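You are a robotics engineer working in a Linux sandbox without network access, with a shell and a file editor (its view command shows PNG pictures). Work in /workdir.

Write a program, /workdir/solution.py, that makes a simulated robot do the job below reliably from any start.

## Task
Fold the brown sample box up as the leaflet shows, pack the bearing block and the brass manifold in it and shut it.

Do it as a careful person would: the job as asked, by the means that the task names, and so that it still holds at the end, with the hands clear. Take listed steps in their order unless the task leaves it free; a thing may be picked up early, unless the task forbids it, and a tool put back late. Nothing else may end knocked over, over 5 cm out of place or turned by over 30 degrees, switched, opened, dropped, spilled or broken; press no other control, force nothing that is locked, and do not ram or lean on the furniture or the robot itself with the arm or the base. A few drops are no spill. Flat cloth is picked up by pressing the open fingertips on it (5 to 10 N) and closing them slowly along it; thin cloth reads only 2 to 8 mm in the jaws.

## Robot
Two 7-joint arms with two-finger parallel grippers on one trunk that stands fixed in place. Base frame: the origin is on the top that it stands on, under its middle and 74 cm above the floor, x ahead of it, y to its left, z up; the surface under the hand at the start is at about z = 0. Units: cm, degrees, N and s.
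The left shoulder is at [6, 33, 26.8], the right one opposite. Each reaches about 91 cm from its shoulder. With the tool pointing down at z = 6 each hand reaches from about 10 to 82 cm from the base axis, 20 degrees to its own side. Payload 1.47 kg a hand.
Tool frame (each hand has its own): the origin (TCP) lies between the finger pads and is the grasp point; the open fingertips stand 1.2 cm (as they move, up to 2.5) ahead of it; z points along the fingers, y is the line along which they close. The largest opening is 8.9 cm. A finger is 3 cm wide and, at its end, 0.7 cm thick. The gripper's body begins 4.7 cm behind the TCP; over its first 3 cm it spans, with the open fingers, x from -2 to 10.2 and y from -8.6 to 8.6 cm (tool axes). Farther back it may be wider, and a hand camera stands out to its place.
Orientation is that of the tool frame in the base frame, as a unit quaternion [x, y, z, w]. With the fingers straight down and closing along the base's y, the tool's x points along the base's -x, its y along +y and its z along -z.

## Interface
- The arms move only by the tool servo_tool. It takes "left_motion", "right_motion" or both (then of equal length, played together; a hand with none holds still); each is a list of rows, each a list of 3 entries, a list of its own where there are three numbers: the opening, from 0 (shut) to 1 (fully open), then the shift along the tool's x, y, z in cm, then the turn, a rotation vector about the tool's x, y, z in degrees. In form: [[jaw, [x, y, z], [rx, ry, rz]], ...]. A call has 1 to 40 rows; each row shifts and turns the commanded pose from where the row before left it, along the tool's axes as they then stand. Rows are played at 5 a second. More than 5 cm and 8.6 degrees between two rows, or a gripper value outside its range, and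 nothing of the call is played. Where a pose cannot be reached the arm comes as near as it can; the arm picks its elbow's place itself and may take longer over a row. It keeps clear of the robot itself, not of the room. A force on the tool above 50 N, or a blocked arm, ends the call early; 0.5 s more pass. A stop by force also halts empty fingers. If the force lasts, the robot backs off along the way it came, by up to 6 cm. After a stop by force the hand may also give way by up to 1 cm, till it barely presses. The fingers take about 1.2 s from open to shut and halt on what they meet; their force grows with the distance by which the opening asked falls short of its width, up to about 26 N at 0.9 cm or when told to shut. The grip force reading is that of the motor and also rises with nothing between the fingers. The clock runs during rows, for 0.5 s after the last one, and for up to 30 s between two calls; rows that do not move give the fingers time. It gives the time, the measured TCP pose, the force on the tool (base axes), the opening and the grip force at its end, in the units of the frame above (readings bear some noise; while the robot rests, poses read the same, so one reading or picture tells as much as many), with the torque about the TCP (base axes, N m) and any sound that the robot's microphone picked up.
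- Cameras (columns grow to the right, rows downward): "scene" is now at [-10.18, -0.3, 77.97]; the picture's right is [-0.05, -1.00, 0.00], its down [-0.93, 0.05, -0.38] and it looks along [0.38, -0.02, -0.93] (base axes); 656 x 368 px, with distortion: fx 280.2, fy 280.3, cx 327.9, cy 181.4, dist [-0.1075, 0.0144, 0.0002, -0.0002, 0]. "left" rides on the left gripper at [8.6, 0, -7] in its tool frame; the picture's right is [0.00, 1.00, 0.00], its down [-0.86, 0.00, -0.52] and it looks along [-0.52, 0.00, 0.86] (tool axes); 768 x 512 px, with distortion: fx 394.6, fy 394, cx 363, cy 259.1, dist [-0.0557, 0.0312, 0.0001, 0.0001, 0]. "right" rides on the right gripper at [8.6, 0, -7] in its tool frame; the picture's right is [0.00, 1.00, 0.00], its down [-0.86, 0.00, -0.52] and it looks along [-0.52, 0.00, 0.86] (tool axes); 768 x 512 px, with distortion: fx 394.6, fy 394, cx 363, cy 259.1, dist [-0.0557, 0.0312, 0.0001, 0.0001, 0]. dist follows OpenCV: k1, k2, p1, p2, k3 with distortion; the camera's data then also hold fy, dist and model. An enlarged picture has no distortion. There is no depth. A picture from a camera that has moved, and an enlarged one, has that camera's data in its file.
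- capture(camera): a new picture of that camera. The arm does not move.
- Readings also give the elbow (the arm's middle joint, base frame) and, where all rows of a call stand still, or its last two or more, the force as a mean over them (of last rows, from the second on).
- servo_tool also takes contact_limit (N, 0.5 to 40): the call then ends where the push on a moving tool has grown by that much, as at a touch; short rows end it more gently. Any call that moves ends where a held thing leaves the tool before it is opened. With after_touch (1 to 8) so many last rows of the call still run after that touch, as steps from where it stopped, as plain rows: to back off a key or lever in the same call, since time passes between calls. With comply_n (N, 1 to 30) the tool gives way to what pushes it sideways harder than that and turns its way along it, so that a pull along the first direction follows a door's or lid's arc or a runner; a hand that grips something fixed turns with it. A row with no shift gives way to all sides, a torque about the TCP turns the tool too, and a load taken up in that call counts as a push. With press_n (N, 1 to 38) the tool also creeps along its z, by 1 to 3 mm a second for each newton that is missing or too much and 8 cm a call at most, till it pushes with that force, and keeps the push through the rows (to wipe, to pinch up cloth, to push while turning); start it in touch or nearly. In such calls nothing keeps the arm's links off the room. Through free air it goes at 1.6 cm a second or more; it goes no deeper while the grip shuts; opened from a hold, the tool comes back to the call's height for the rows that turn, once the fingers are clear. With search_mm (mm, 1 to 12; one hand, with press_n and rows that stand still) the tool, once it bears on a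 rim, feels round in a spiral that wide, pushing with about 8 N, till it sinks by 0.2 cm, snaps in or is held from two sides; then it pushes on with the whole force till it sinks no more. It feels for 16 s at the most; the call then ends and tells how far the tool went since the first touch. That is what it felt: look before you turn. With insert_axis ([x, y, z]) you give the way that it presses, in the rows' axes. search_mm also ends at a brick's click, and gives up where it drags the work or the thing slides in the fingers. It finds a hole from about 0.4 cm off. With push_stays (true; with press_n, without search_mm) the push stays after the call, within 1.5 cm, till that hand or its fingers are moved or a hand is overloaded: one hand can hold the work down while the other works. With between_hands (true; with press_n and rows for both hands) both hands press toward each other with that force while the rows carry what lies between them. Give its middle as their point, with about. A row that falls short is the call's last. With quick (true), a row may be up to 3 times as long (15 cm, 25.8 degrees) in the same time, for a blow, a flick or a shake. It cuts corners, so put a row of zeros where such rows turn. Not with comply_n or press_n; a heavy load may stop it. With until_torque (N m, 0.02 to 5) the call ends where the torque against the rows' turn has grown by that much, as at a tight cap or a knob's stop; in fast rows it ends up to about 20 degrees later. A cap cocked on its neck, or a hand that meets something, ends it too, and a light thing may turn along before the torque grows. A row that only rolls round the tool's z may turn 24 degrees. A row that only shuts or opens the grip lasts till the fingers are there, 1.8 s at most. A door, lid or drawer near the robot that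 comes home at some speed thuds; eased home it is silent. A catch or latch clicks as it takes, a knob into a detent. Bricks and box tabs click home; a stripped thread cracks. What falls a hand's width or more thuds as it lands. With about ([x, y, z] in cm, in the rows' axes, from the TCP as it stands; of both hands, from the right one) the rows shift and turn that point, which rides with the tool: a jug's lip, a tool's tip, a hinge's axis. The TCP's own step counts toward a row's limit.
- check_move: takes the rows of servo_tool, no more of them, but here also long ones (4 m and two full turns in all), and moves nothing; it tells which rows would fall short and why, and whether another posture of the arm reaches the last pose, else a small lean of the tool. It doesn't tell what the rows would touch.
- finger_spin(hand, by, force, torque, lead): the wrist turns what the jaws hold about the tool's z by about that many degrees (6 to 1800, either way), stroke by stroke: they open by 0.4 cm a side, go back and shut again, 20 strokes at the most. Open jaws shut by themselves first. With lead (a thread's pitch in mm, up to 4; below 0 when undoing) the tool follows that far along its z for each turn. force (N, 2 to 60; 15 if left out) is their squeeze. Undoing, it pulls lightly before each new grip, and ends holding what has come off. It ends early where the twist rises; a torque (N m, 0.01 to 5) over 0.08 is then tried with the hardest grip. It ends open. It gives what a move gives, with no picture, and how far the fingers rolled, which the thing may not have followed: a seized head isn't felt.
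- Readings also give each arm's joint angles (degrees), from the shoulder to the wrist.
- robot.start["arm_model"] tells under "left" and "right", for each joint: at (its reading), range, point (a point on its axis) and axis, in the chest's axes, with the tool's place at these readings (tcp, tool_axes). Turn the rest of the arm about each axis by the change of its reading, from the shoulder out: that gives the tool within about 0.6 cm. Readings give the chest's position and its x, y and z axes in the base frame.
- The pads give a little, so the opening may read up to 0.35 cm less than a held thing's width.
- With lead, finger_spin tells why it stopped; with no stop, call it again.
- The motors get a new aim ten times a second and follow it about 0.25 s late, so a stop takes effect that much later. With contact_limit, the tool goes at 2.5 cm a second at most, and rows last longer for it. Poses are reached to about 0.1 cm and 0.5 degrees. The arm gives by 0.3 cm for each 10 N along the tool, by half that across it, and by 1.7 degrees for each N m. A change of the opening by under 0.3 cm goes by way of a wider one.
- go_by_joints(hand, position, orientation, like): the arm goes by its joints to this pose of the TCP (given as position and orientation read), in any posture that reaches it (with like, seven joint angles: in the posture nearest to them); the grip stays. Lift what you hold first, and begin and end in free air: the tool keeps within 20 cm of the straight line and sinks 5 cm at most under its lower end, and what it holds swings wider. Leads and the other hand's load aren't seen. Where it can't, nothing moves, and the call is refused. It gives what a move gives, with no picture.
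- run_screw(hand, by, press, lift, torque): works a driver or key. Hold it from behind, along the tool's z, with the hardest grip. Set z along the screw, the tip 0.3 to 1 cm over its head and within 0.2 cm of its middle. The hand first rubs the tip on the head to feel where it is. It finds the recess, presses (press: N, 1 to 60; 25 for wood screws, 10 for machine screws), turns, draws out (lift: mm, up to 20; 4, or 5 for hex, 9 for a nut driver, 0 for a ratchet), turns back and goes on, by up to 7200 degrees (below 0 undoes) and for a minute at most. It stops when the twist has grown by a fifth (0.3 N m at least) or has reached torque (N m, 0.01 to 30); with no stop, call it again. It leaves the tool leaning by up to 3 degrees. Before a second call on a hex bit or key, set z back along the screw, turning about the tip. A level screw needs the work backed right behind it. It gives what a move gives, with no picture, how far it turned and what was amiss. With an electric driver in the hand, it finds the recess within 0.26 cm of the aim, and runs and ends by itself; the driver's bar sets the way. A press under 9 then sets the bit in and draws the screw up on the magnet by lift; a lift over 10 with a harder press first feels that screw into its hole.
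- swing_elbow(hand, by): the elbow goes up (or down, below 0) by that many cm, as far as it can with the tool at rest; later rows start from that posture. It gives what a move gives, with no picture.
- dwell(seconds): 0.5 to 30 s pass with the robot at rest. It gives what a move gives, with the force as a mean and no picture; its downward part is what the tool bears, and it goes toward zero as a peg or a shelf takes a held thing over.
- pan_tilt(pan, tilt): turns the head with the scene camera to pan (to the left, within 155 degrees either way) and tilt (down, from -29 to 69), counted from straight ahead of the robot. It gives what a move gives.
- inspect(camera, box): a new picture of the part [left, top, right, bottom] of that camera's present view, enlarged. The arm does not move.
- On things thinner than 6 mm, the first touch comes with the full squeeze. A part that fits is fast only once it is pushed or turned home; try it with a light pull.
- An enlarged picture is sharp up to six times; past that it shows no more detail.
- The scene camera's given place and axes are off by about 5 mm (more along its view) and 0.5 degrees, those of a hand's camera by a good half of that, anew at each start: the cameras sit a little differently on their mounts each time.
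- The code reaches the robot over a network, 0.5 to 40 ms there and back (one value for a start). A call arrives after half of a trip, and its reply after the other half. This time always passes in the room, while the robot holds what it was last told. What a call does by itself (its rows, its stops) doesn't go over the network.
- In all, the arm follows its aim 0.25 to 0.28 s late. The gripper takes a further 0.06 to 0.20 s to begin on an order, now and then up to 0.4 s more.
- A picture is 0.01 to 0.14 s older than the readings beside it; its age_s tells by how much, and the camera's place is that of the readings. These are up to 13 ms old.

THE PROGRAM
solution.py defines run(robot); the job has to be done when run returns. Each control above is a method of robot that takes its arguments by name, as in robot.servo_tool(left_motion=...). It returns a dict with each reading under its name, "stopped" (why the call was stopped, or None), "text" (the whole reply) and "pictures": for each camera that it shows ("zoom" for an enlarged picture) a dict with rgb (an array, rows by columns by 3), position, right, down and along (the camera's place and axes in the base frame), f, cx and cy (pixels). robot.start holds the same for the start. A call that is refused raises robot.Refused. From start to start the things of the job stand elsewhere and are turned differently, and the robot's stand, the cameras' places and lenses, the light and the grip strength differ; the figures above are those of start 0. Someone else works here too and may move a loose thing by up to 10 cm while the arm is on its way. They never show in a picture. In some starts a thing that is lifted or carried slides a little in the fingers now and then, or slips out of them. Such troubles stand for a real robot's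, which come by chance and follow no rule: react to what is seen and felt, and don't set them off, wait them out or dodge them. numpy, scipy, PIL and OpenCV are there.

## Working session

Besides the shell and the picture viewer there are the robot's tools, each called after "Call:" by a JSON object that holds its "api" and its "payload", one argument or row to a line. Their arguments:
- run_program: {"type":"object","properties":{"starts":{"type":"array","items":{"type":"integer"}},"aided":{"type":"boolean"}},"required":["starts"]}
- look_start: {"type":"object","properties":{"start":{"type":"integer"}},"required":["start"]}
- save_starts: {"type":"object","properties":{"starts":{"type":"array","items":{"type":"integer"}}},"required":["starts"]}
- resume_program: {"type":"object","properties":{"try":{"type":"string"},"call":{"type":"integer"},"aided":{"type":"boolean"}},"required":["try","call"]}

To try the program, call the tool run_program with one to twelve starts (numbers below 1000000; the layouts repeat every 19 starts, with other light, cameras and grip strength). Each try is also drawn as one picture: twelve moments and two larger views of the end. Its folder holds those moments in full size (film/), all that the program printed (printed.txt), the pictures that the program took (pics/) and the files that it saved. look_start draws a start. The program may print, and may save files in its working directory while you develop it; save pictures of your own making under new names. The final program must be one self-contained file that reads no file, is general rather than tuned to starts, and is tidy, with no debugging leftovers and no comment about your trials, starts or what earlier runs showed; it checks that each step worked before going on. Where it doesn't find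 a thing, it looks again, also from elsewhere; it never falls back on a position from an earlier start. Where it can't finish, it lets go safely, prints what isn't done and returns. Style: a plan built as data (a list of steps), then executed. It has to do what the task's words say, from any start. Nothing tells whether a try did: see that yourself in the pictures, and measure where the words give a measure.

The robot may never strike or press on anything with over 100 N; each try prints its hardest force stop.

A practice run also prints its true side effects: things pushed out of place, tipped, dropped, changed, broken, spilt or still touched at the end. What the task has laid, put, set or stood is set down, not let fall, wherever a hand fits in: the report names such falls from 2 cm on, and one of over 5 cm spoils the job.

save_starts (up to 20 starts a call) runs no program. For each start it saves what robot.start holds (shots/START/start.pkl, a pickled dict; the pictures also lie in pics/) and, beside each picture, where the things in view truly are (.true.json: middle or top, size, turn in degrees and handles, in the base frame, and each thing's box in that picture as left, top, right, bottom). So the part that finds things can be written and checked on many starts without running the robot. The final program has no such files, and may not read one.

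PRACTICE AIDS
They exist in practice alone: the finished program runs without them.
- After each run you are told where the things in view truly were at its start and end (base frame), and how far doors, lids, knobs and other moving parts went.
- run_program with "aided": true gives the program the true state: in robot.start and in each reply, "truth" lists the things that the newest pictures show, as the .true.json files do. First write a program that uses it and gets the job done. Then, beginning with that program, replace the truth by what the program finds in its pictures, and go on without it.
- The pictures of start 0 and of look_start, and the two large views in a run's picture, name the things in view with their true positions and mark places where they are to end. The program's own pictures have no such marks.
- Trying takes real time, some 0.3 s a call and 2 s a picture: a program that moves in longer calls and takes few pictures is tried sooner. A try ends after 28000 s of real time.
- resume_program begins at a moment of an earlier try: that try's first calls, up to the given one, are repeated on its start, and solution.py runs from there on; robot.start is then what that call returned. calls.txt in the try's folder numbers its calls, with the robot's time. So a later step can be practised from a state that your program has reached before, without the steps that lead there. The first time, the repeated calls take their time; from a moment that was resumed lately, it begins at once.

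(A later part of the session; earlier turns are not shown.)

```bash
cd /workdir; wc -l src/*.py; cat src/c_arm.py
```

```text
  178 src/a_geom.py
  295 src/b_vision.py
  230 src/c_arm.py
  144 src/d_table.py
  272 src/e_moves.py
  422 src/f_fold.py
  197 src/g_job.py
   20 src/x1.py
   65 src/z_dev.py
 1823 total
# ---------------------------------------------------------------- arms

class Linkage:
    """The joints of one arm, to tell beforehand where it reaches and what it would touch."""

    def __init__(self, model, chest):
        self.zero = np.array(model['at'])
        self.low, self.high = np.array(model['range']).T + [[3], [-3]]
        self.points = np.array(model['point']) + chest
        self.axes = np.array([unit(axis) for axis in model['axis']])
        self.tcp = np.array(model['tcp']) + chest
        self.tool = Rotation.from_matrix(np.array(model['tool_axes']).T).as_matrix()
        self.shoulder, self.foot = self.points[1], self.points[0] * [1, 1, 0]

    def forward(self, joints):
        """The tool's pose, and a point and the direction of each joint's axis."""
        turns = Rotation.from_rotvec(self.axes * np.radians(joints - self.zero)[:, None]).as_matrix()
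        R, shift, points, axes = np.eye(3), np.zeros(3), np.empty((7, 3)), np.empty((7, 3))
        for i in range(7):
            points[i], axes[i] = R @ self.points[i] + shift, R @ self.axes[i]
            R = R @ turns[i]
            shift = points[i] - R @ self.points[i]
        return Pose(R @ self.tcp + shift, R @ self.tool), points, axes

    def solve(self, pose, joints):
        """Joint angles near the given ones that reach the pose, or None."""
        for count in range(30):
            now, points, axes = self.forward(joints)
            miss = np.r_[pose.p - now.p, 20 * Rotation.from_matrix(pose.R @ now.R.T).as_rotvec()]
            if np.linalg.norm(miss) < 0.05:
                return joints
            jacobian = np.vstack([np.cross(axes, now.p - points).T, 20 * axes.T])
            elbow_up = np.eye(7)[2] * np.radians(np.clip(-joints[2], -10, 10)) * (count < 3)
            step = np.degrees(elbow_up + jacobian.T @ np.linalg.solve(jacobian @ jacobian.T + 2 * np.eye(6), miss - jacobian @ elbow_up))
            joints = np.clip(joints + step * min(1, 25 / np.abs(step).max()), self.low, self.high)
        return None

    def posture(self, pose):
        """Joint angles that reach the pose with the elbow up, or None."""
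        bearing = azimuth(pose.p - WRIST * pose.R[:, 2] - self.foot)
        seed = np.array([self.axes[0][2] * bearing, -10, 0, 120, 0, 70, 0])
        found = [self.solve(pose, seed + np.r_[np.zeros(6), roll]) for roll in (-120, 0, 120)]
        found = [joints for joints in found if joints is not None and abs(joints[2]) < 35]
        return min(found, key=lambda joints: np.abs(joints - seed)[:6].sum(), default=None)

    def follow(self, poses, joints):
        """The joint angles all along the poses, starting from these, or None where one is out of reach."""
        along = []
        for pose in poses:
            joints = None if joints is None else self.solve(pose, joints)
            if joints is None or abs(joints[2]) > 60 or np.linalg.norm(pose.p - WRIST * pose.R[:, 2] - self.shoulder) < 21:
                return None
            along.append(joints)
        return along

    def balls(self, joints, opening):
        """Balls (x, y, z, radius) that cover the hand and the forearm."""
        pose, points, _ = self.forward(joints)
        hand = [(-3.3, 0, -10, 2.6), (5, 0, -9, 2.5), (9, 0, -8.2, 2.8)]
        hand += [(0, 0, z, 4.7) for z in (-16, -21, -25)]
        for side in (-1, 1):
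            hand += [(x, side * (opening / 2 + 0.5), z, 0.8) for x in (-0.8, 0.8) for z in (1.3, -0.5)]
            hand += [(0, side * (3.4 + 0.4 * opening), -5.4, 1.7), (0, side * 2.2, -7.5, 3), (0, side * 2.2, -11.5, 3.2)]
        hand = np.array(hand)
        hand[:, :3] = hand[:, :3] @ pose.R.T + pose.p
        forearm = np.linspace(points[5], points[3], 6)[:4]
        return np.vstack([hand, np.c_[forearm, np.full(4, 5.0)]])


class Rig:
    """The robot and its newest readings."""

    def __init__(self, robot):
        self.robot = robot
        self.readings = robot.start
        self.heard = ''
        self.left, self.right = self.hands = Hand(self, 'left'), Hand(self, 'right')

    def call(self, control, **arguments):
        try:
            self.readings = getattr(self.robot, control)(**arguments)
        except self.robot.Refused as refusal:
            raise Trouble(f'{control} was refused: {refusal}')
        self.heard += self.readings.get('heard') or ''
        note(self.readings)  #D
        if self.readings['stopped']:
            for hand in self.hands:
                hand.take_aim_from_readings()
        return self.readings['stopped']

    def play(self, ways, step=4.5, swivel=8.0, rest=0, carrying=False, at_best=False, **options):
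        """Moves the hands together along their ways. Returns whether a touch or their reach ended that early."""
        ways = {hand: divide([hand.aim, *way], step, swivel) for hand, way in ways.items()}
        count = max(len(way) for way in ways.values()) + rest
        for hand, way in ways.items():
            way += (way[-1:] or [hand.aim]) * (count - len(way))
        while any(ways.values()):
            aims = {hand: [hand.aim] for hand in self.hands}
            rows = {f'{hand.name}_motion': [hand.row_to(pose) for pose in way[:40]] for hand, way in ways.items()}
            stopped = self.call('servo_tool', **rows, **options)
            if 'out of reach' in self.readings['text']:
                for hand in ways:
                    hand.take_aim_from_readings()
                if not at_best:
                    raise Trouble('a pose was out of reach')
                return True
            if stopped and 'left the tool' in stopped:
                if carrying:
                    raise Trouble('what was held slipped from the fingers')
                row = re.search(r'row (\d+)', self.readings['text'])
                aims.update({hand: way[int(row.group(1)) if row else 1:] or way[-1:] for hand, way in ways.items()})
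                return self.play(aims, step + 0.1, swivel + 0.1, **options)
            if stopped and 'contact_limit' in options:
                return True
            if stopped:
                raise Trouble(stopped)
            ways = {hand: way[40:] for hand, way in ways.items()}
        return False


class Hand:
    """One arm with its gripper; aim is the pose that it was last told, and astray whether a stop has made that unsure."""

    def __init__(self, rig, name):
        self.rig, self.name = rig, name
        self.side = 1 if name == 'left' else -1
        self.arm = Linkage(rig.readings['arm_model'][name], np.array(rig.readings['chest position']))
        self.aim = self.pose._replace(opening=min(OPEN, self.width))
        self.loaded, self.astray = False, True

    def reading(self, what):
        return np.array(self.rig.readings[f'{self.name}_{what}'], float)

    @property
    def pose(self):
        return Pose(self.reading('position'), Rotation.from_quat(self.reading('orientation')).as_matrix())

    @property
    def width(self):
        return float(self.reading('gripper_width'))

    @property
    def force(self):
        return self.reading('mean force' if f'{self.name}_mean force' in self.rig.readings else 'contact_force')

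    def at(self, tool_point):
        return self.pose.p + self.pose.R @ tool_point

    def kept_off(self, pose):
        """The pose, moved outward where the wrist would be too near the arm's own foot."""
        outward = (pose.p - WRIST * pose.R[:, 2] - self.arm.foot) * (1, 1, 0)
        return pose._replace(p=pose.p + max(0, 26 - np.linalg.norm(outward)) * unit(outward))

    def take_aim_from_readings(self):
        self.aim, self.astray = self.pose._replace(opening=self.aim.opening), True

    def row_to(self, pose):
        last, self.aim = self.aim, pose
        return [float(np.clip(pose.opening / OPEN, 0, 1)), (last.R.T @ (pose.p - last.p)).tolist(),
                np.degrees(Rotation.from_matrix(last.R.T @ pose.R).as_rotvec()).tolist()]

    def move(self, *way, **options):
        return self.rig.play({self: way}, **options)

    def shift(self, by, **options):
        return self.move(self.aim._replace(p=self.aim.p + by), **options)

    def grip(self, opening):
        self.move(self.aim._replace(opening=opening))
        if opening > self.width + 0.5:
            self.move(rest=4)

    def travel(self, pose, height=37):
        """Goes to a pose in free air by way of a height that clears what stands on the table, and keeps the elbow up."""
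        if np.linalg.norm(self.aim.p - pose.p) < 2 and np.trace(self.aim.R.T @ pose.R) > 2.99:
            return
        risen, above = raised(self.aim, height), raised(pose, height)
        if self.astray:
            self.move(risen, at_best=True)
            self.go_by_joints(self.aim, self.reading('joint angles'))
        if abs(self.reading('joint angles')[2]) > 35:
            self.move(risen, at_best=True)
            self.rig.call('swing_elbow', hand=self.name, by=30)
            show(self, 'elbow')  #D
        if self.arm.follow(divide([self.aim, risen, above, pose], 8, 20), self.reading('joint angles')):
            self.move(risen, above, pose)
            return
        risen, above = raised(risen, 37), raised(above, 37)
        joints = self.arm.posture(above)
        if joints is None:
            raise Trouble(f'the {self.name} arm does not reach {pose.p.round()}')
        self.move(risen, at_best=True)
        log('   by joints', self.name, self.reading('joint angles').round(), joints.round())  #D
        self.go_by_joints(above, joints)
        self.move(pose)

    def centre_elbow(self):
        joints = self.arm.posture(self.aim)
        if joints is not None and np.abs(joints - self.reading('joint angles')).max() < 60:
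            self.go_by_joints(self.aim, joints)

    def go_by_joints(self, pose, joints):
        stopped = self.rig.call('go_by_joints', hand=self.name, position=pose.p.tolist(),
                                orientation=Rotation.from_matrix(pose.R).as_quat().tolist(), like=joints.tolist())
        if stopped:
            raise Trouble(stopped)
        self.aim, self.astray = pose._replace(opening=self.aim.opening), False

    def let_go(self):
        """Sets down what the hand carries, frees what it grips and draws back."""
        if self.loaded and self.width > 1:
            self.shift(-self.aim.p[2] * Z, step=0.5, contact_limit=5)
        self.loaded = False
        if self.width > self.aim.opening + 0.15:
            self.grip(min(OPEN, self.width + 2))
        if self.aim.p[2] < 24:
            self.move(backed(self.aim, 6), raised(backed(self.aim, 6), 24), step=3, at_best=True)

    def bear_down(self, newtons):
        """Presses straight down, without pushing sideways, on what the fingertips touch."""
        for _ in range(9):
            miss = newtons * Z - self.force
            if abs(miss[2]) < 3 and np.hypot(*miss[:2]) < 2.5:
                return
            self.shift(np.clip(-miss * [0.04, 0.04, 0.022], -0.3, 0.3), step=0.3, rest=3)
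            show(self, 'bear')  #D
        if self.force[2] < 0.7 * newtons:
            raise Trouble(f'the {self.name} hand found nothing to press on')
```

```bash
cd /workdir; cat src/f_fold.py
```

```text
# ---------------------------------------------------------------- folding

Station = namedtuple('Station', 'x y room')     # where the box lies for a step, and the room it needs before the leaflet
NEAR_SIDE, FAR_SIDE, FRONT = (Station(27, -2.5, room) for room in (14.5, 17.2, 13.1))
LID = Station(26, -16, 15.9)

Hold = namedtuple('Hold', 'side y lean')        # which hand holds the box down, where, and leaning how far to the lid
RIGHT_HOLD, LEFT_HOLD, LID_HOLD = Hold(-1, -5, -18), Hold(1, 5.5, 28), Hold(-1, 19, -15)
HOLDING_FORCE = 30

# Card springs back, so each panel is bent past its angle and kept there for some seconds.
Crease = namedtuple('Crease', 'station hold hinge out length camera aside lap bend seconds rest least')
CREASES = {
    'near wall': Crease(NEAR_SIDE, RIGHT_HOLD, (-8.65, -0.5), 180, 5.25, -90, -2, 1.6, 144.5, 6, 86, 78),
    'far wall': Crease(FAR_SIDE, RIGHT_HOLD, (8.65, -0.5), 0, 5.25, 90, 2, 1.6, 144.5, 6, 86, 78),
    'far wing': Crease(LID, LID_HOLD, (8.2, 23.5), 0, 4.45, 90, 0, 1.3, 153, 6, 92, 86),
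    'near wing': Crease(LID, LID_HOLD, (-8.2, 23.5), 180, 4.45, -90, 0, 1.3, 153, 6, 92, 86),
    'flap': Crease(LID, LID_HOLD, (0, 28.9), 90, 4.5, -90, 0, 1.3, 95, 1, 52, 38)}
WALL = 5.55                                     # from the hinge at a front or back wall's foot to that at its top


def forward(angle):
    """In the box's plane of y and z, the direction of a front panel that is raised by this angle."""
    return np.array([-cosd(angle), sind(angle)])


def backward(angle):
    return np.array([cosd(angle), sind(angle)])


def on_lid(back, lid, along):
    """The y and z of a point on the outside of the lid."""
    slope = back + lid
    return (8.15, CARD / 2) + WALL * backward(back) + along * backward(slope) + CARD / 2 * backward(slope - 90)


class Folder:
    """Folds and shuts the box. Mostly one hand holds it down while the other works, and looks from its own end."""

    def __init__(self, rig, table, mover):
        self.rig, self.table, self.mover, self.box = rig, table, mover, table.box
        self.hold = None
        self.unsure = ()
        self.locked = False

    def hand(self, side):
        return self.rig.left if side > 0 else self.rig.right

    def angle(self, hinge):
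        return self.box.angles.get(hinge, 0)

    def look(self, expected=()):
        """Has the free hands wait beside the box and look at it. The hinges being worked on may be at any angle."""
        box = self.box
        box.angles.update(expected)
        hands = [hand for hand in self.rig.hands if not self.hold or self.hold.side != hand.side]
        for hand in sorted(hands, key=lambda hand: -hand.side * hand.aim.p[1]):
            hand.travel(box.place.tool((0, 4 + 26 * hand.side, 25), down(90 * hand.side), opening=0), 22)
        views = self.table.views(*(hand.name for hand in hands))
        crease = self.angle('bottom') + self.angle('back')
        if 10 < crease < 60 and not self.hold:
            guess_angles(box, views, [{'bottom': crease, 'back': 0}, {'bottom': 0, 'back': crease}])
        springy = [name for name in (('bottom', 'back') if self.locked else ('far wall', 'near wall', 'front')) if self.angle(name) > 5]
        for _ in range(2):
            for hinge in self.unsure:
                guess_angles(box, views, [{hinge: angle} for angle in range(0, 111, 10)])
            found = self.table.follow(box, views, sorted({*springy, *self.unsure}))
        if not found:
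            raise Trouble('lost sight of the box')

    def get_ready(self, station, hold, *hinges):
        """Has the box lie at the station and be held as told, for work on these hinges. Returns the working hand."""
        box, self.unsure = self.box, hinges
        place = self.table.place_of(station) if station else box.place
        slack = (2, 8) if self.angle('bottom') + self.angle('back') > 10 else (1, 3.5)
        if hold != self.hold or not box.place.near(place, *slack):
            self.release()
        if not self.hold:
            self.look()
            if station and not box.place.near(place, *slack):
                self.mover.drag_box(place)
                self.look()
        if hold:
            self.hold_down(hold)
            return self.hand(-hold.side)
        return self.rig.right

    def hold_down(self, hold):
        hand, spot = self.hand(hold.side), np.array([0, hold.y, CARD + FINGER_END * abs(sind(hold.lean))])
        if self.hold:
            hand.bear_down(HOLDING_FORCE)
            return
        hinge, lid_up = np.array([0, 8.15, CARD / 2]), max(0, self.angle('back'))
        arc = [self.box.place.tool(hinge + turn(X, angle) @ (spot - hinge), down(0, hold.lean, 90), opening=0)
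               for angle in np.linspace(lid_up, 0, 1 + int(lid_up / 3))]
        hand.move(raised(backed(arc[0], 10), 22))
        if hand is self.rig.right:
            hand.centre_elbow()
        hand.move(backed(arc[0], 6), backed(arc[0], 2), backed(arc[0], 0.7), *arc, rest=3)
        self.hold = hold
        self.box.angles.update(bottom=self.angle('bottom') + lid_up, back=0)
        hand.bear_down(HOLDING_FORCE)
        show(hand, 'holds', self.box.place)  #D
        self.look()
        if np.linalg.norm(self.box.place.local(hand.at(TIP)) - spot) > 1.2:
            raise Trouble('the box is not held where it should be')

    def release(self):
        if self.hold:
            hand, self.hold = self.hand(self.hold.side), None
            hand.move(backed(hand.pose, 0.4), step=0.5)
            hand.move(backed(hand.aim, 10))

    def lift_edge(self, hand, hinge, length, camera, angle):
        """Presses a finger's pad on a flat panel's edge and takes that up by friction, so that it stays off the table."""
        R = down(camera, 6)

        def pad_at(out, z):
            return hinge.tool((out, 0, z), R, pad_end(R, X, 4), 4)

        def push():
            return hand.force @ hinge.axes[:, 0]

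        hand.move(pad_at(length + 0.8, 12), pad_at(length + 0.8, 3))
        low = 0.04
        for newtons in (13, 14, 15, 16, 16, 16):
            hand.move(pad_at(length + 0.8, 0.6), *(pad_at(length + gap, low) for gap in (0.7, 0.1, -0.45)), rest=3)
            show(hand, 'touch %.2f' % low, hinge)  #D
            height = hand.at(pad_end(R, X, 4))[2]
            if height > 0.17:
                low = max(-0.25, low - height + 0.08)
                continue
            pressed = length - 0.45 - min(0.8, 0.062 * (newtons - push()))
            hand.move(pad_at(pressed, low), rest=2)
            hand.move(*(pad_at(pressed - (length - 0.7) * (1 - cosd(a)), low + (length - 0.28) * sind(a))
                        for a in between(0, angle, 11)), rest=3)
            show(hand, 'lifted', hinge)  #D
            held = push() > 2
            hand.move(pad_at(length + 0.9, (length - 0.28) * sind(angle)))
            if held:
                hand.move(pad_at(length + 0.9, 12))
                return
        raise Trouble('the edge did not come up')

    def bend(self, hand, hinge, crease, start):
        """Pushes a raised panel over with the pad of the outer finger, and lets it come back slowly."""
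        length, radius = crease.length, crease.length - crease.lap

        def pad_at(out, z, lean=6):
            R = down(crease.camera, lean)
            return hinge.tool((out, 0, z), R, pad_end(R, X, 4), 4)

        def by_edge(a, gap=0.0):
            return pad_at(length * cosd(a) + gap, CARD / 2 + length * sind(a) - crease.lap)

        def by_face(a):
            out, z = radius * backward(a) + CARD / 2 * backward(a - 90)
            return pad_at(out, z + CARD / 2, 6 + max(0, a - 130) / 2)

        def reached():
            out, _, z = hinge.local(hand.at(pad_end(down(crease.camera), X, 4)))
            return azimuth((out, z - CARD / 2))

        start = np.clip(start - 12, 22, 80)
        hand.move(raised(by_edge(start, 1.2), 14), by_edge(start, 1.2))
        aim = crease.bend + 2
        hand.move(*map(by_edge, np.arange(start, 90, 6)), *map(by_face, np.linspace(90, aim, 9)), rest=3)
        for _ in range(4):
            if reached() > crease.bend - 1.5:
                break
            aim += min(8, 1.3 * (crease.bend - 0.5 - reached()))
            hand.move(by_face(aim), rest=3)
        show(hand, 'bent %.1f' % reached(), hinge)  #D
        self.rig.call('dwell', seconds=crease.seconds)
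        hand.move(*map(by_face, between(aim, crease.rest - 17, 8)), rest=1)
        hand.move(raised(hand.aim, 12))

    def fold(self, name):
        """Folds up a side wall, a wing of the lid or its flap."""
        crease = CREASES[name]
        hand = self.get_ready(crease.station, crease.hold, name)
        if self.angle(name) < 14:
            self.lift_edge(hand, self.box.place.moved(*crease.hinge, crease.out), crease.length, crease.camera, 50)
            self.look({name: 19})
            if self.angle(name) < 5:
                raise Trouble(f'the {name} still lies flat')
            self.get_ready(crease.station, crease.hold, name)
        self.bend(hand, self.box.place.moved(*crease.hinge, crease.out).moved(0, crease.aside), crease, self.angle(name))
        self.look({name: crease.rest})
        if self.angle(name) < crease.least:
            raise Trouble(f'the {name} stands at only {self.angle(name):.0f} degrees')

    def fold_ear(self, side, end):
        """Sweeps an ear inward with the shut fingers, low down so that its wall is not pushed over."""
        name = f'{side} {end} ear'
        s, e = (1 if side == 'far' else -1), (1 if end == 'back' else -1)
        camera, lean = (75, 19) if side == 'far' else (15, 10)
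        hand = self.get_ready(FAR_SIDE if side == 'far' else FRONT, RIGHT_HOLD if end == 'back' else LEFT_HOLD, name)

        def behind(a, z, gap=0.0):
            R = down(e * camera, np.interp(a, (40, 90, 140), (lean, 0, -8)), 90 - 90 * s)
            along, push = np.array([-s * sind(a), e * cosd(a), 0]), np.array([-s * cosd(a), -e * sind(a), 0])
            fingers = np.abs(push @ R[:, :2]) @ (1.5, np.interp(a, (40, 90, 140), (0.75, 1.2, 0.8)))
            return self.box.place.tool((8.8 * s, 7.85 * e, z) + 4 * along - (fingers + CARD / 2 + gap) * push, R, opening=0)

        hand.move(behind(-20, 12, 0.7), behind(-20, 4, 0.7), behind(-20, 0.9, 0.7))
        hand.move(*(behind(a, np.interp(a, (40, 90), (0.9, 1.6))) for a in np.linspace(-20, 150, 28)), rest=2)
        show(hand, 'ear', self.box.place)  #D
        self.rig.call('dwell', seconds=5)
        hand.move(*(behind(a, 1.6) for a in between(150, 95, 5)), behind(95, 1.6, 1), behind(95, 12, 1))
        self.look({name: 88})
        if self.angle(name) < 60:
            raise Trouble(f'the {name} still stands out')

    def straighten(self, side, hold):
        """Nudges a side wall upright again after its ears are in."""
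        name, s = f'{side} wall', 1 if side == 'far' else -1
        hand = self.get_ready(FAR_SIDE if side == 'far' else FRONT, hold, name)

        def beside(x, z):
            return self.box.place.tool((s * (x + 1.2), 4 * hand.side, z), down(90 * hand.side), opening=0)

        hand.move(beside(11.5, 12), beside(11.5, 2.2), beside(10.2, 2.2), beside(8.7, 2.2), rest=4)
        hand.move(beside(10.5, 2.2), beside(10.5, 12))
        self.look({name: 86})
        if self.angle(name) < 82:
            raise Trouble(f'the {name} leans out at {self.angle(name):.0f} degrees')

    def raise_front(self):
        """Takes up the end of the inner wall, and by that the front wall."""
        hand, reach, lap = self.get_ready(FRONT, LEFT_HOLD, 'front'), 10.7, 1.2
        if self.angle('front') < 10:
            self.lift_edge(hand, self.box.place.moved(0, -14.05, -90), 5.55, 90, 45)
            self.look({'strip': 5, 'inner': 8})
            self.get_ready(FRONT, LEFT_HOLD, 'front')
        hinge, R = self.box.place.moved(0, -8.15, -90), down(90, 10)

        def by_edge(a, gap=0.0):
            return hinge.tool((reach * cosd(a) + gap, 0, max(0.1, 0.1 + reach * sind(a) - lap)), R, pad_end(R, X, 4), 4)

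        start = np.clip(self.angle('front'), 5, 60)
        hand.move(raised(by_edge(start, 1.8), 15), raised(by_edge(start, 1.8), 5), by_edge(start, 1.6), by_edge(start), rest=2)
        hand.move(*(by_edge(a, -0.15) for a in between(start, 102, 24)), rest=2)
        show(hand, 'front', hinge)  #D
        self.rig.call('dwell', seconds=4)
        hand.move(*(by_edge(a, 0.5) for a in between(102, 40, 6)), raised(by_edge(40, 0.5), 15))
        self.look({'front': 46, 'strip': 9, 'inner': 10})
        if self.angle('front') < 32:
            raise Trouble('the front wall did not stay up')

    def curl_inner_wall(self):
        """Pushes the inner wall over the ears and down into the box, which leaves it hooked.

        The crease on top only takes once the ears give way, and they are jammed while the front wall bears on them.
        """
        hand, R = self.get_ready(FRONT, LEFT_HOLD, 'front', 'inner'), down(0, 5, -90)

        def tips(*points):
            return [self.box.place.tool((0, y, z), R, opening=0) for y, z in points]

        hand.move(*tips((-19, 13), (-19, 6.5), (-17, 6.5)))
        hand.move(*tips((-14, 7.8), (-10.5, 9.6), (-8.1, 10.1), (-6.4, 9.2), (-5.6, 8.1), (-5.9, 7)), step=0.5)
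        for y in (-6.2, -6.6, -7):
            hand.move(*tips((y, 6.1), (y, 4.9)), step=0.3, rest=3)
            show(hand, 'creased', self.box.place)  #D
            if hand.force[2] < 14:
                break
        hand.move(*tips((y, 4.5)), step=0.3, rest=3)
        show(hand, 'creased', self.box.place)  #D
        hand.move(*tips((-5.4, 5.5), (-3.6, 5), (-3.3, 4.2), (-3.8, 3), (-4.8, 1.9)), step=0.4)
        self.rig.call('dwell', seconds=5)
        show(hand, 'curled', self.box.place)  #D
        resisted = np.linalg.norm(hand.force) > 2
        hand.move(*tips((-3.6, 2.8), (-3, 3.7), (-2.6, 4.7), (-2, 8), (-5, 13)), step=1.5)
        if not resisted:
            raise Trouble('the fingers missed the inner wall')
        self.look({'front': 52, 'strip': 57, 'inner': 30})

    def lock_inner_wall(self):
        """Pinches the inner wall against the front wall and presses its tabs into their slots."""
        hand, box = self.get_ready(FRONT, LEFT_HOLD, 'front', 'inner'), self.box

        def jaws(y, z, opening, lean=0, squeeze=0.0):
            R = down(0, lean, -90)
            return box.place.tool((0, y, z), R, pad_end(R, -Y, opening), opening - squeeze)

        if self.angle('front') < 70:
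            self.rig.heard = ''
            hand.move(jaws(-13.5, 13, 8.6, 7), jaws(-13.5, 4, 8.6, 7))
            hand.move(*(jaws(-8.3 - 5.6 * cosd(a), z, opening, 7) for a, z, opening in np.linspace((45, 4, 8.6), (89, 4.7, 7), 9)), rest=2)
            hand.move(jaws(-8.35, 4.7, 6, 7), jaws(-8.35, 4.7, 5.5, 7, 0.7), rest=3)
            for z, opening, lean in ((3.7, 5.45, 6), (2.7, 5.2, 5), (1.8, 4.6, 4), (1, 3.8, 3), (0.6, 2.8, 2), (0.6, 2, 0), (0.7, 1.4, 0)):
                hand.move(jaws(-8.35, z, opening, lean, 0.5), step=0.3, rest=2)
                show(hand, 'roll', box.place)  #D
                if hand.width > opening + 1.8:
                    raise Trouble('the inner wall is wedged')
        else:
            hand.move(jaws(-9.2, 13, 4), jaws(-9.2, 0.8, 4))
        hand.move(jaws(-8.35, 0.8, 1, 0, 1), step=0.3, rest=4)
        show(hand, 'pinch', box.place)  #D
        if not 0.5 < hand.width < 1.4:
            raise Trouble('the inner wall does not lie against the front wall')
        hand.grip(3)
        show(hand, 'roll', box.place)  #D
        hand.move(raised(hand.aim, 10.5))
        hand.grip(0)
        for x in (0, 3, -3):
            above, touch, pressed = (box.place.tool((x, -7.8, z), down(0), opening=0) for z in (8, 6.2, 5.1))
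            hand.move(above, touch)
            hand.move(pressed, step=0.15, rest=8)
            show(hand, 'press', box.place)  #D
            hand.move(above, step=1)
            if self.rig.heard.count('click') >= 2:
                break
        self.look({'front': 89.5, 'strip': 86, 'inner': 93})
        if self.angle('front') < 70:
            box.angles.update(strip=57, inner=50)
        if self.angle('front') < 70 or self.rig.heard.count('click') < 2:
            raise Trouble('the tabs have not clicked home')
        self.locked = True
        box.angles.update({name: 90 for name, angle in box.angles.items() if angle > 60})

    def tip_tray(self, angles, seconds=0.0):
        """Pinches the far wall and turns the tray about the back wall's foot through these angles."""
        hand = self.rig.right

        def pinch(angle, opening=None):
            tilt = turn(X, -angle)
            return self.box.place.tool((0, 8.15, CARD / 2) + tilt @ (8.65, -6.65, 1.85), tilt @ down(90, 37, -90), opening=opening)

        start = self.angle('bottom')
        self.mover.make_room_for(hand)
        hand.move(self.box.place.tool((6, -14, 24), down(0), opening=3), backed(pinch(start), 12), backed(pinch(start), 6))
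        hand.move(pinch(start), step=2)
        hand.grip(0)
        show(hand, 'tray', self.box.place)  #D
        if not 0.1 < hand.width < 1:
            raise Trouble('the side wall is not in the fingers')
        for angle in angles:
            hand.move(*map(pinch, between(start, angle, int(abs(angle - start) / 5.5) + 1)), rest=1 + int(5 * seconds), carrying=True)
            start, seconds = angle, 0
        hand.grip(3)
        hand.move(backed(hand.aim, 10), self.box.place.tool((6, -6, 24), down(0)))

    def fold_back(self):
        """Creases the back wall by standing the tray on it. The box may then rest on its lid as well as on its bottom."""
        self.get_ready(LID, None, 'bottom')
        self.tip_tray((88, 38), seconds=2)
        self.look({'bottom': 33, 'back': 0})
        if self.angle('bottom') + self.angle('back') < 20:
            raise Trouble('the back wall has not kept its crease')

    def set_upright(self):
        """Lays the box on its bottom again."""
        self.get_ready(None, None, 'bottom', 'back')
        if self.angle('bottom') > 5:
            self.tip_tray((0,))
            self.look({'back': self.angle('back') + self.angle('bottom'), 'bottom': 0})
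        if self.angle('bottom') > 5:
            raise Trouble('the box does not lie on its bottom')
        self.box.angles['bottom'] = 0

    def shut(self):
        """The left hand swings the lid over and steadies it; the right stops the box, tucks the flap in and presses."""
        self.get_ready(None, None, 'back', 'lid')
        rig, left, right = self.rig, self.rig.left, self.rig.right

        def tip_at(yz, lean, side):
            R = down(0, lean, 90)
            return self.box.place.tool((1, *yz), R, TIP + side * FINGER_END * Y * np.sign(R[1, 1]), 0)

        def swinging(back, lid, along, lap, lean):
            return tip_at(on_lid(back, lid, along) - (0, lap), lean, -1)

        def spread(yz, lean, opening):
            R = down(0, lean, 90)
            return self.box.place.tool((1, *yz), R, pad_end(R, -Y, opening), opening)

        def cupping(gap):
            point = on_lid(90, 90 - gap, 7.95)
            span = (8.35, 4.3) - point
            return spread(point, -azimuth(span), min(OPEN, np.linalg.norm(span)))

        def tucking(flap, lap):
            return tip_at(on_lid(88, 68, 15.1) + 4.5 * backward(156 + flap) + (0.2, -lap - 0.15), -20, 1)

        if not self.is_shut():
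            right.move(tip_at((-12, 14), -50, 1), tip_at((-10, 3.8), -50, 1), tip_at((-8.35, 3.8), -50, 1))
            keys = [(min(30, self.angle('back')), 0, 15.2, 1, 24), (50, 6, 15.2, 1.6, 30), (62, 11, 15.2, 2.2, 35), (72, 16, 11.5, 0, 35),
                    (85, 25, 8, 0, 30), (90, 38, 6.3, 0, 25), (90, 52, 6.6, 0, 25), (90, 65, 7, 0, 22)]
            end = on_lid(*keys[0][:3])
            left.move(tip_at(end + (4, 9), 24, -1), tip_at(end + (2, -1), 24, -1), swinging(*keys[0]))
            left.move(*(swinging(*key) for key in through(keys[:-1], 6)), rest=1)
            rig.play({left: [swinging(*key) for key in through(keys[-2:], 6)], right: [tip_at((-10.5, 3.8), -50, 1)]}, rest=1)
            for hand in rig.hands: show(hand, 'swung', self.box.place)  #D
            point = on_lid(*keys[-1][:3])
            left.move(*(spread(point, 20, opening) for opening in between(0, OPEN, 15)), rest=3)
            left.move(spread(point, 30, OPEN), cupping(24), step=1, swivel=4)
            right.move(tip_at((-13, 4.8), -45, 1), tip_at((-12.5, 9), -25, 1), tucking(35, 1.2))
            self.table.views('right', 'left')  #D
            right.move(*(tucking(*key) for key in through([(35, 1.2), (104, 0.7)], 12)), rest=2)
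            for hand in rig.hands: show(hand, 'tucked', self.box.place)  #D
            self.table.views('right', 'left')  #D
            rig.play({left: [cupping(gap) for gap in between(24, 12, 8)], right: [tip_at((-6.4, 6.8), -25, 1)]}, rest=2)
            for hand in rig.hands: show(hand, 'lowered', self.box.place)  #D
            right.move(tip_at((-9, 7), -25, 1), step=0.6)
            self.table.views('right', 'left')  #D
            right.move(tip_at((-9, 11), -25, 1), tip_at((-5.5, 11), -20, -1), tip_at((-5.5, 9), -20, -1))
            right.move(tip_at((-5.5, 5.7), -20, -1), step=0.4, rest=6)
            for hand in rig.hands: show(hand, 'pressed', self.box.place)  #D
            left.shift(self.box.place.axes @ Y, step=0.5)
            left.shift(self.box.place.axes @ (0, 8, 14))
            right.shift(2 * Z, step=0.5)
            self.look({'back': 88, 'lid': 92, 'flap': 88})
        if not self.is_shut():
            raise Trouble('the lid has not stayed shut')
        self.box.angles.update(back=88, lid=92)

    def is_shut(self):
        return self.angle('back') > 80 and self.angle('back') + self.angle('lid') > 172
```

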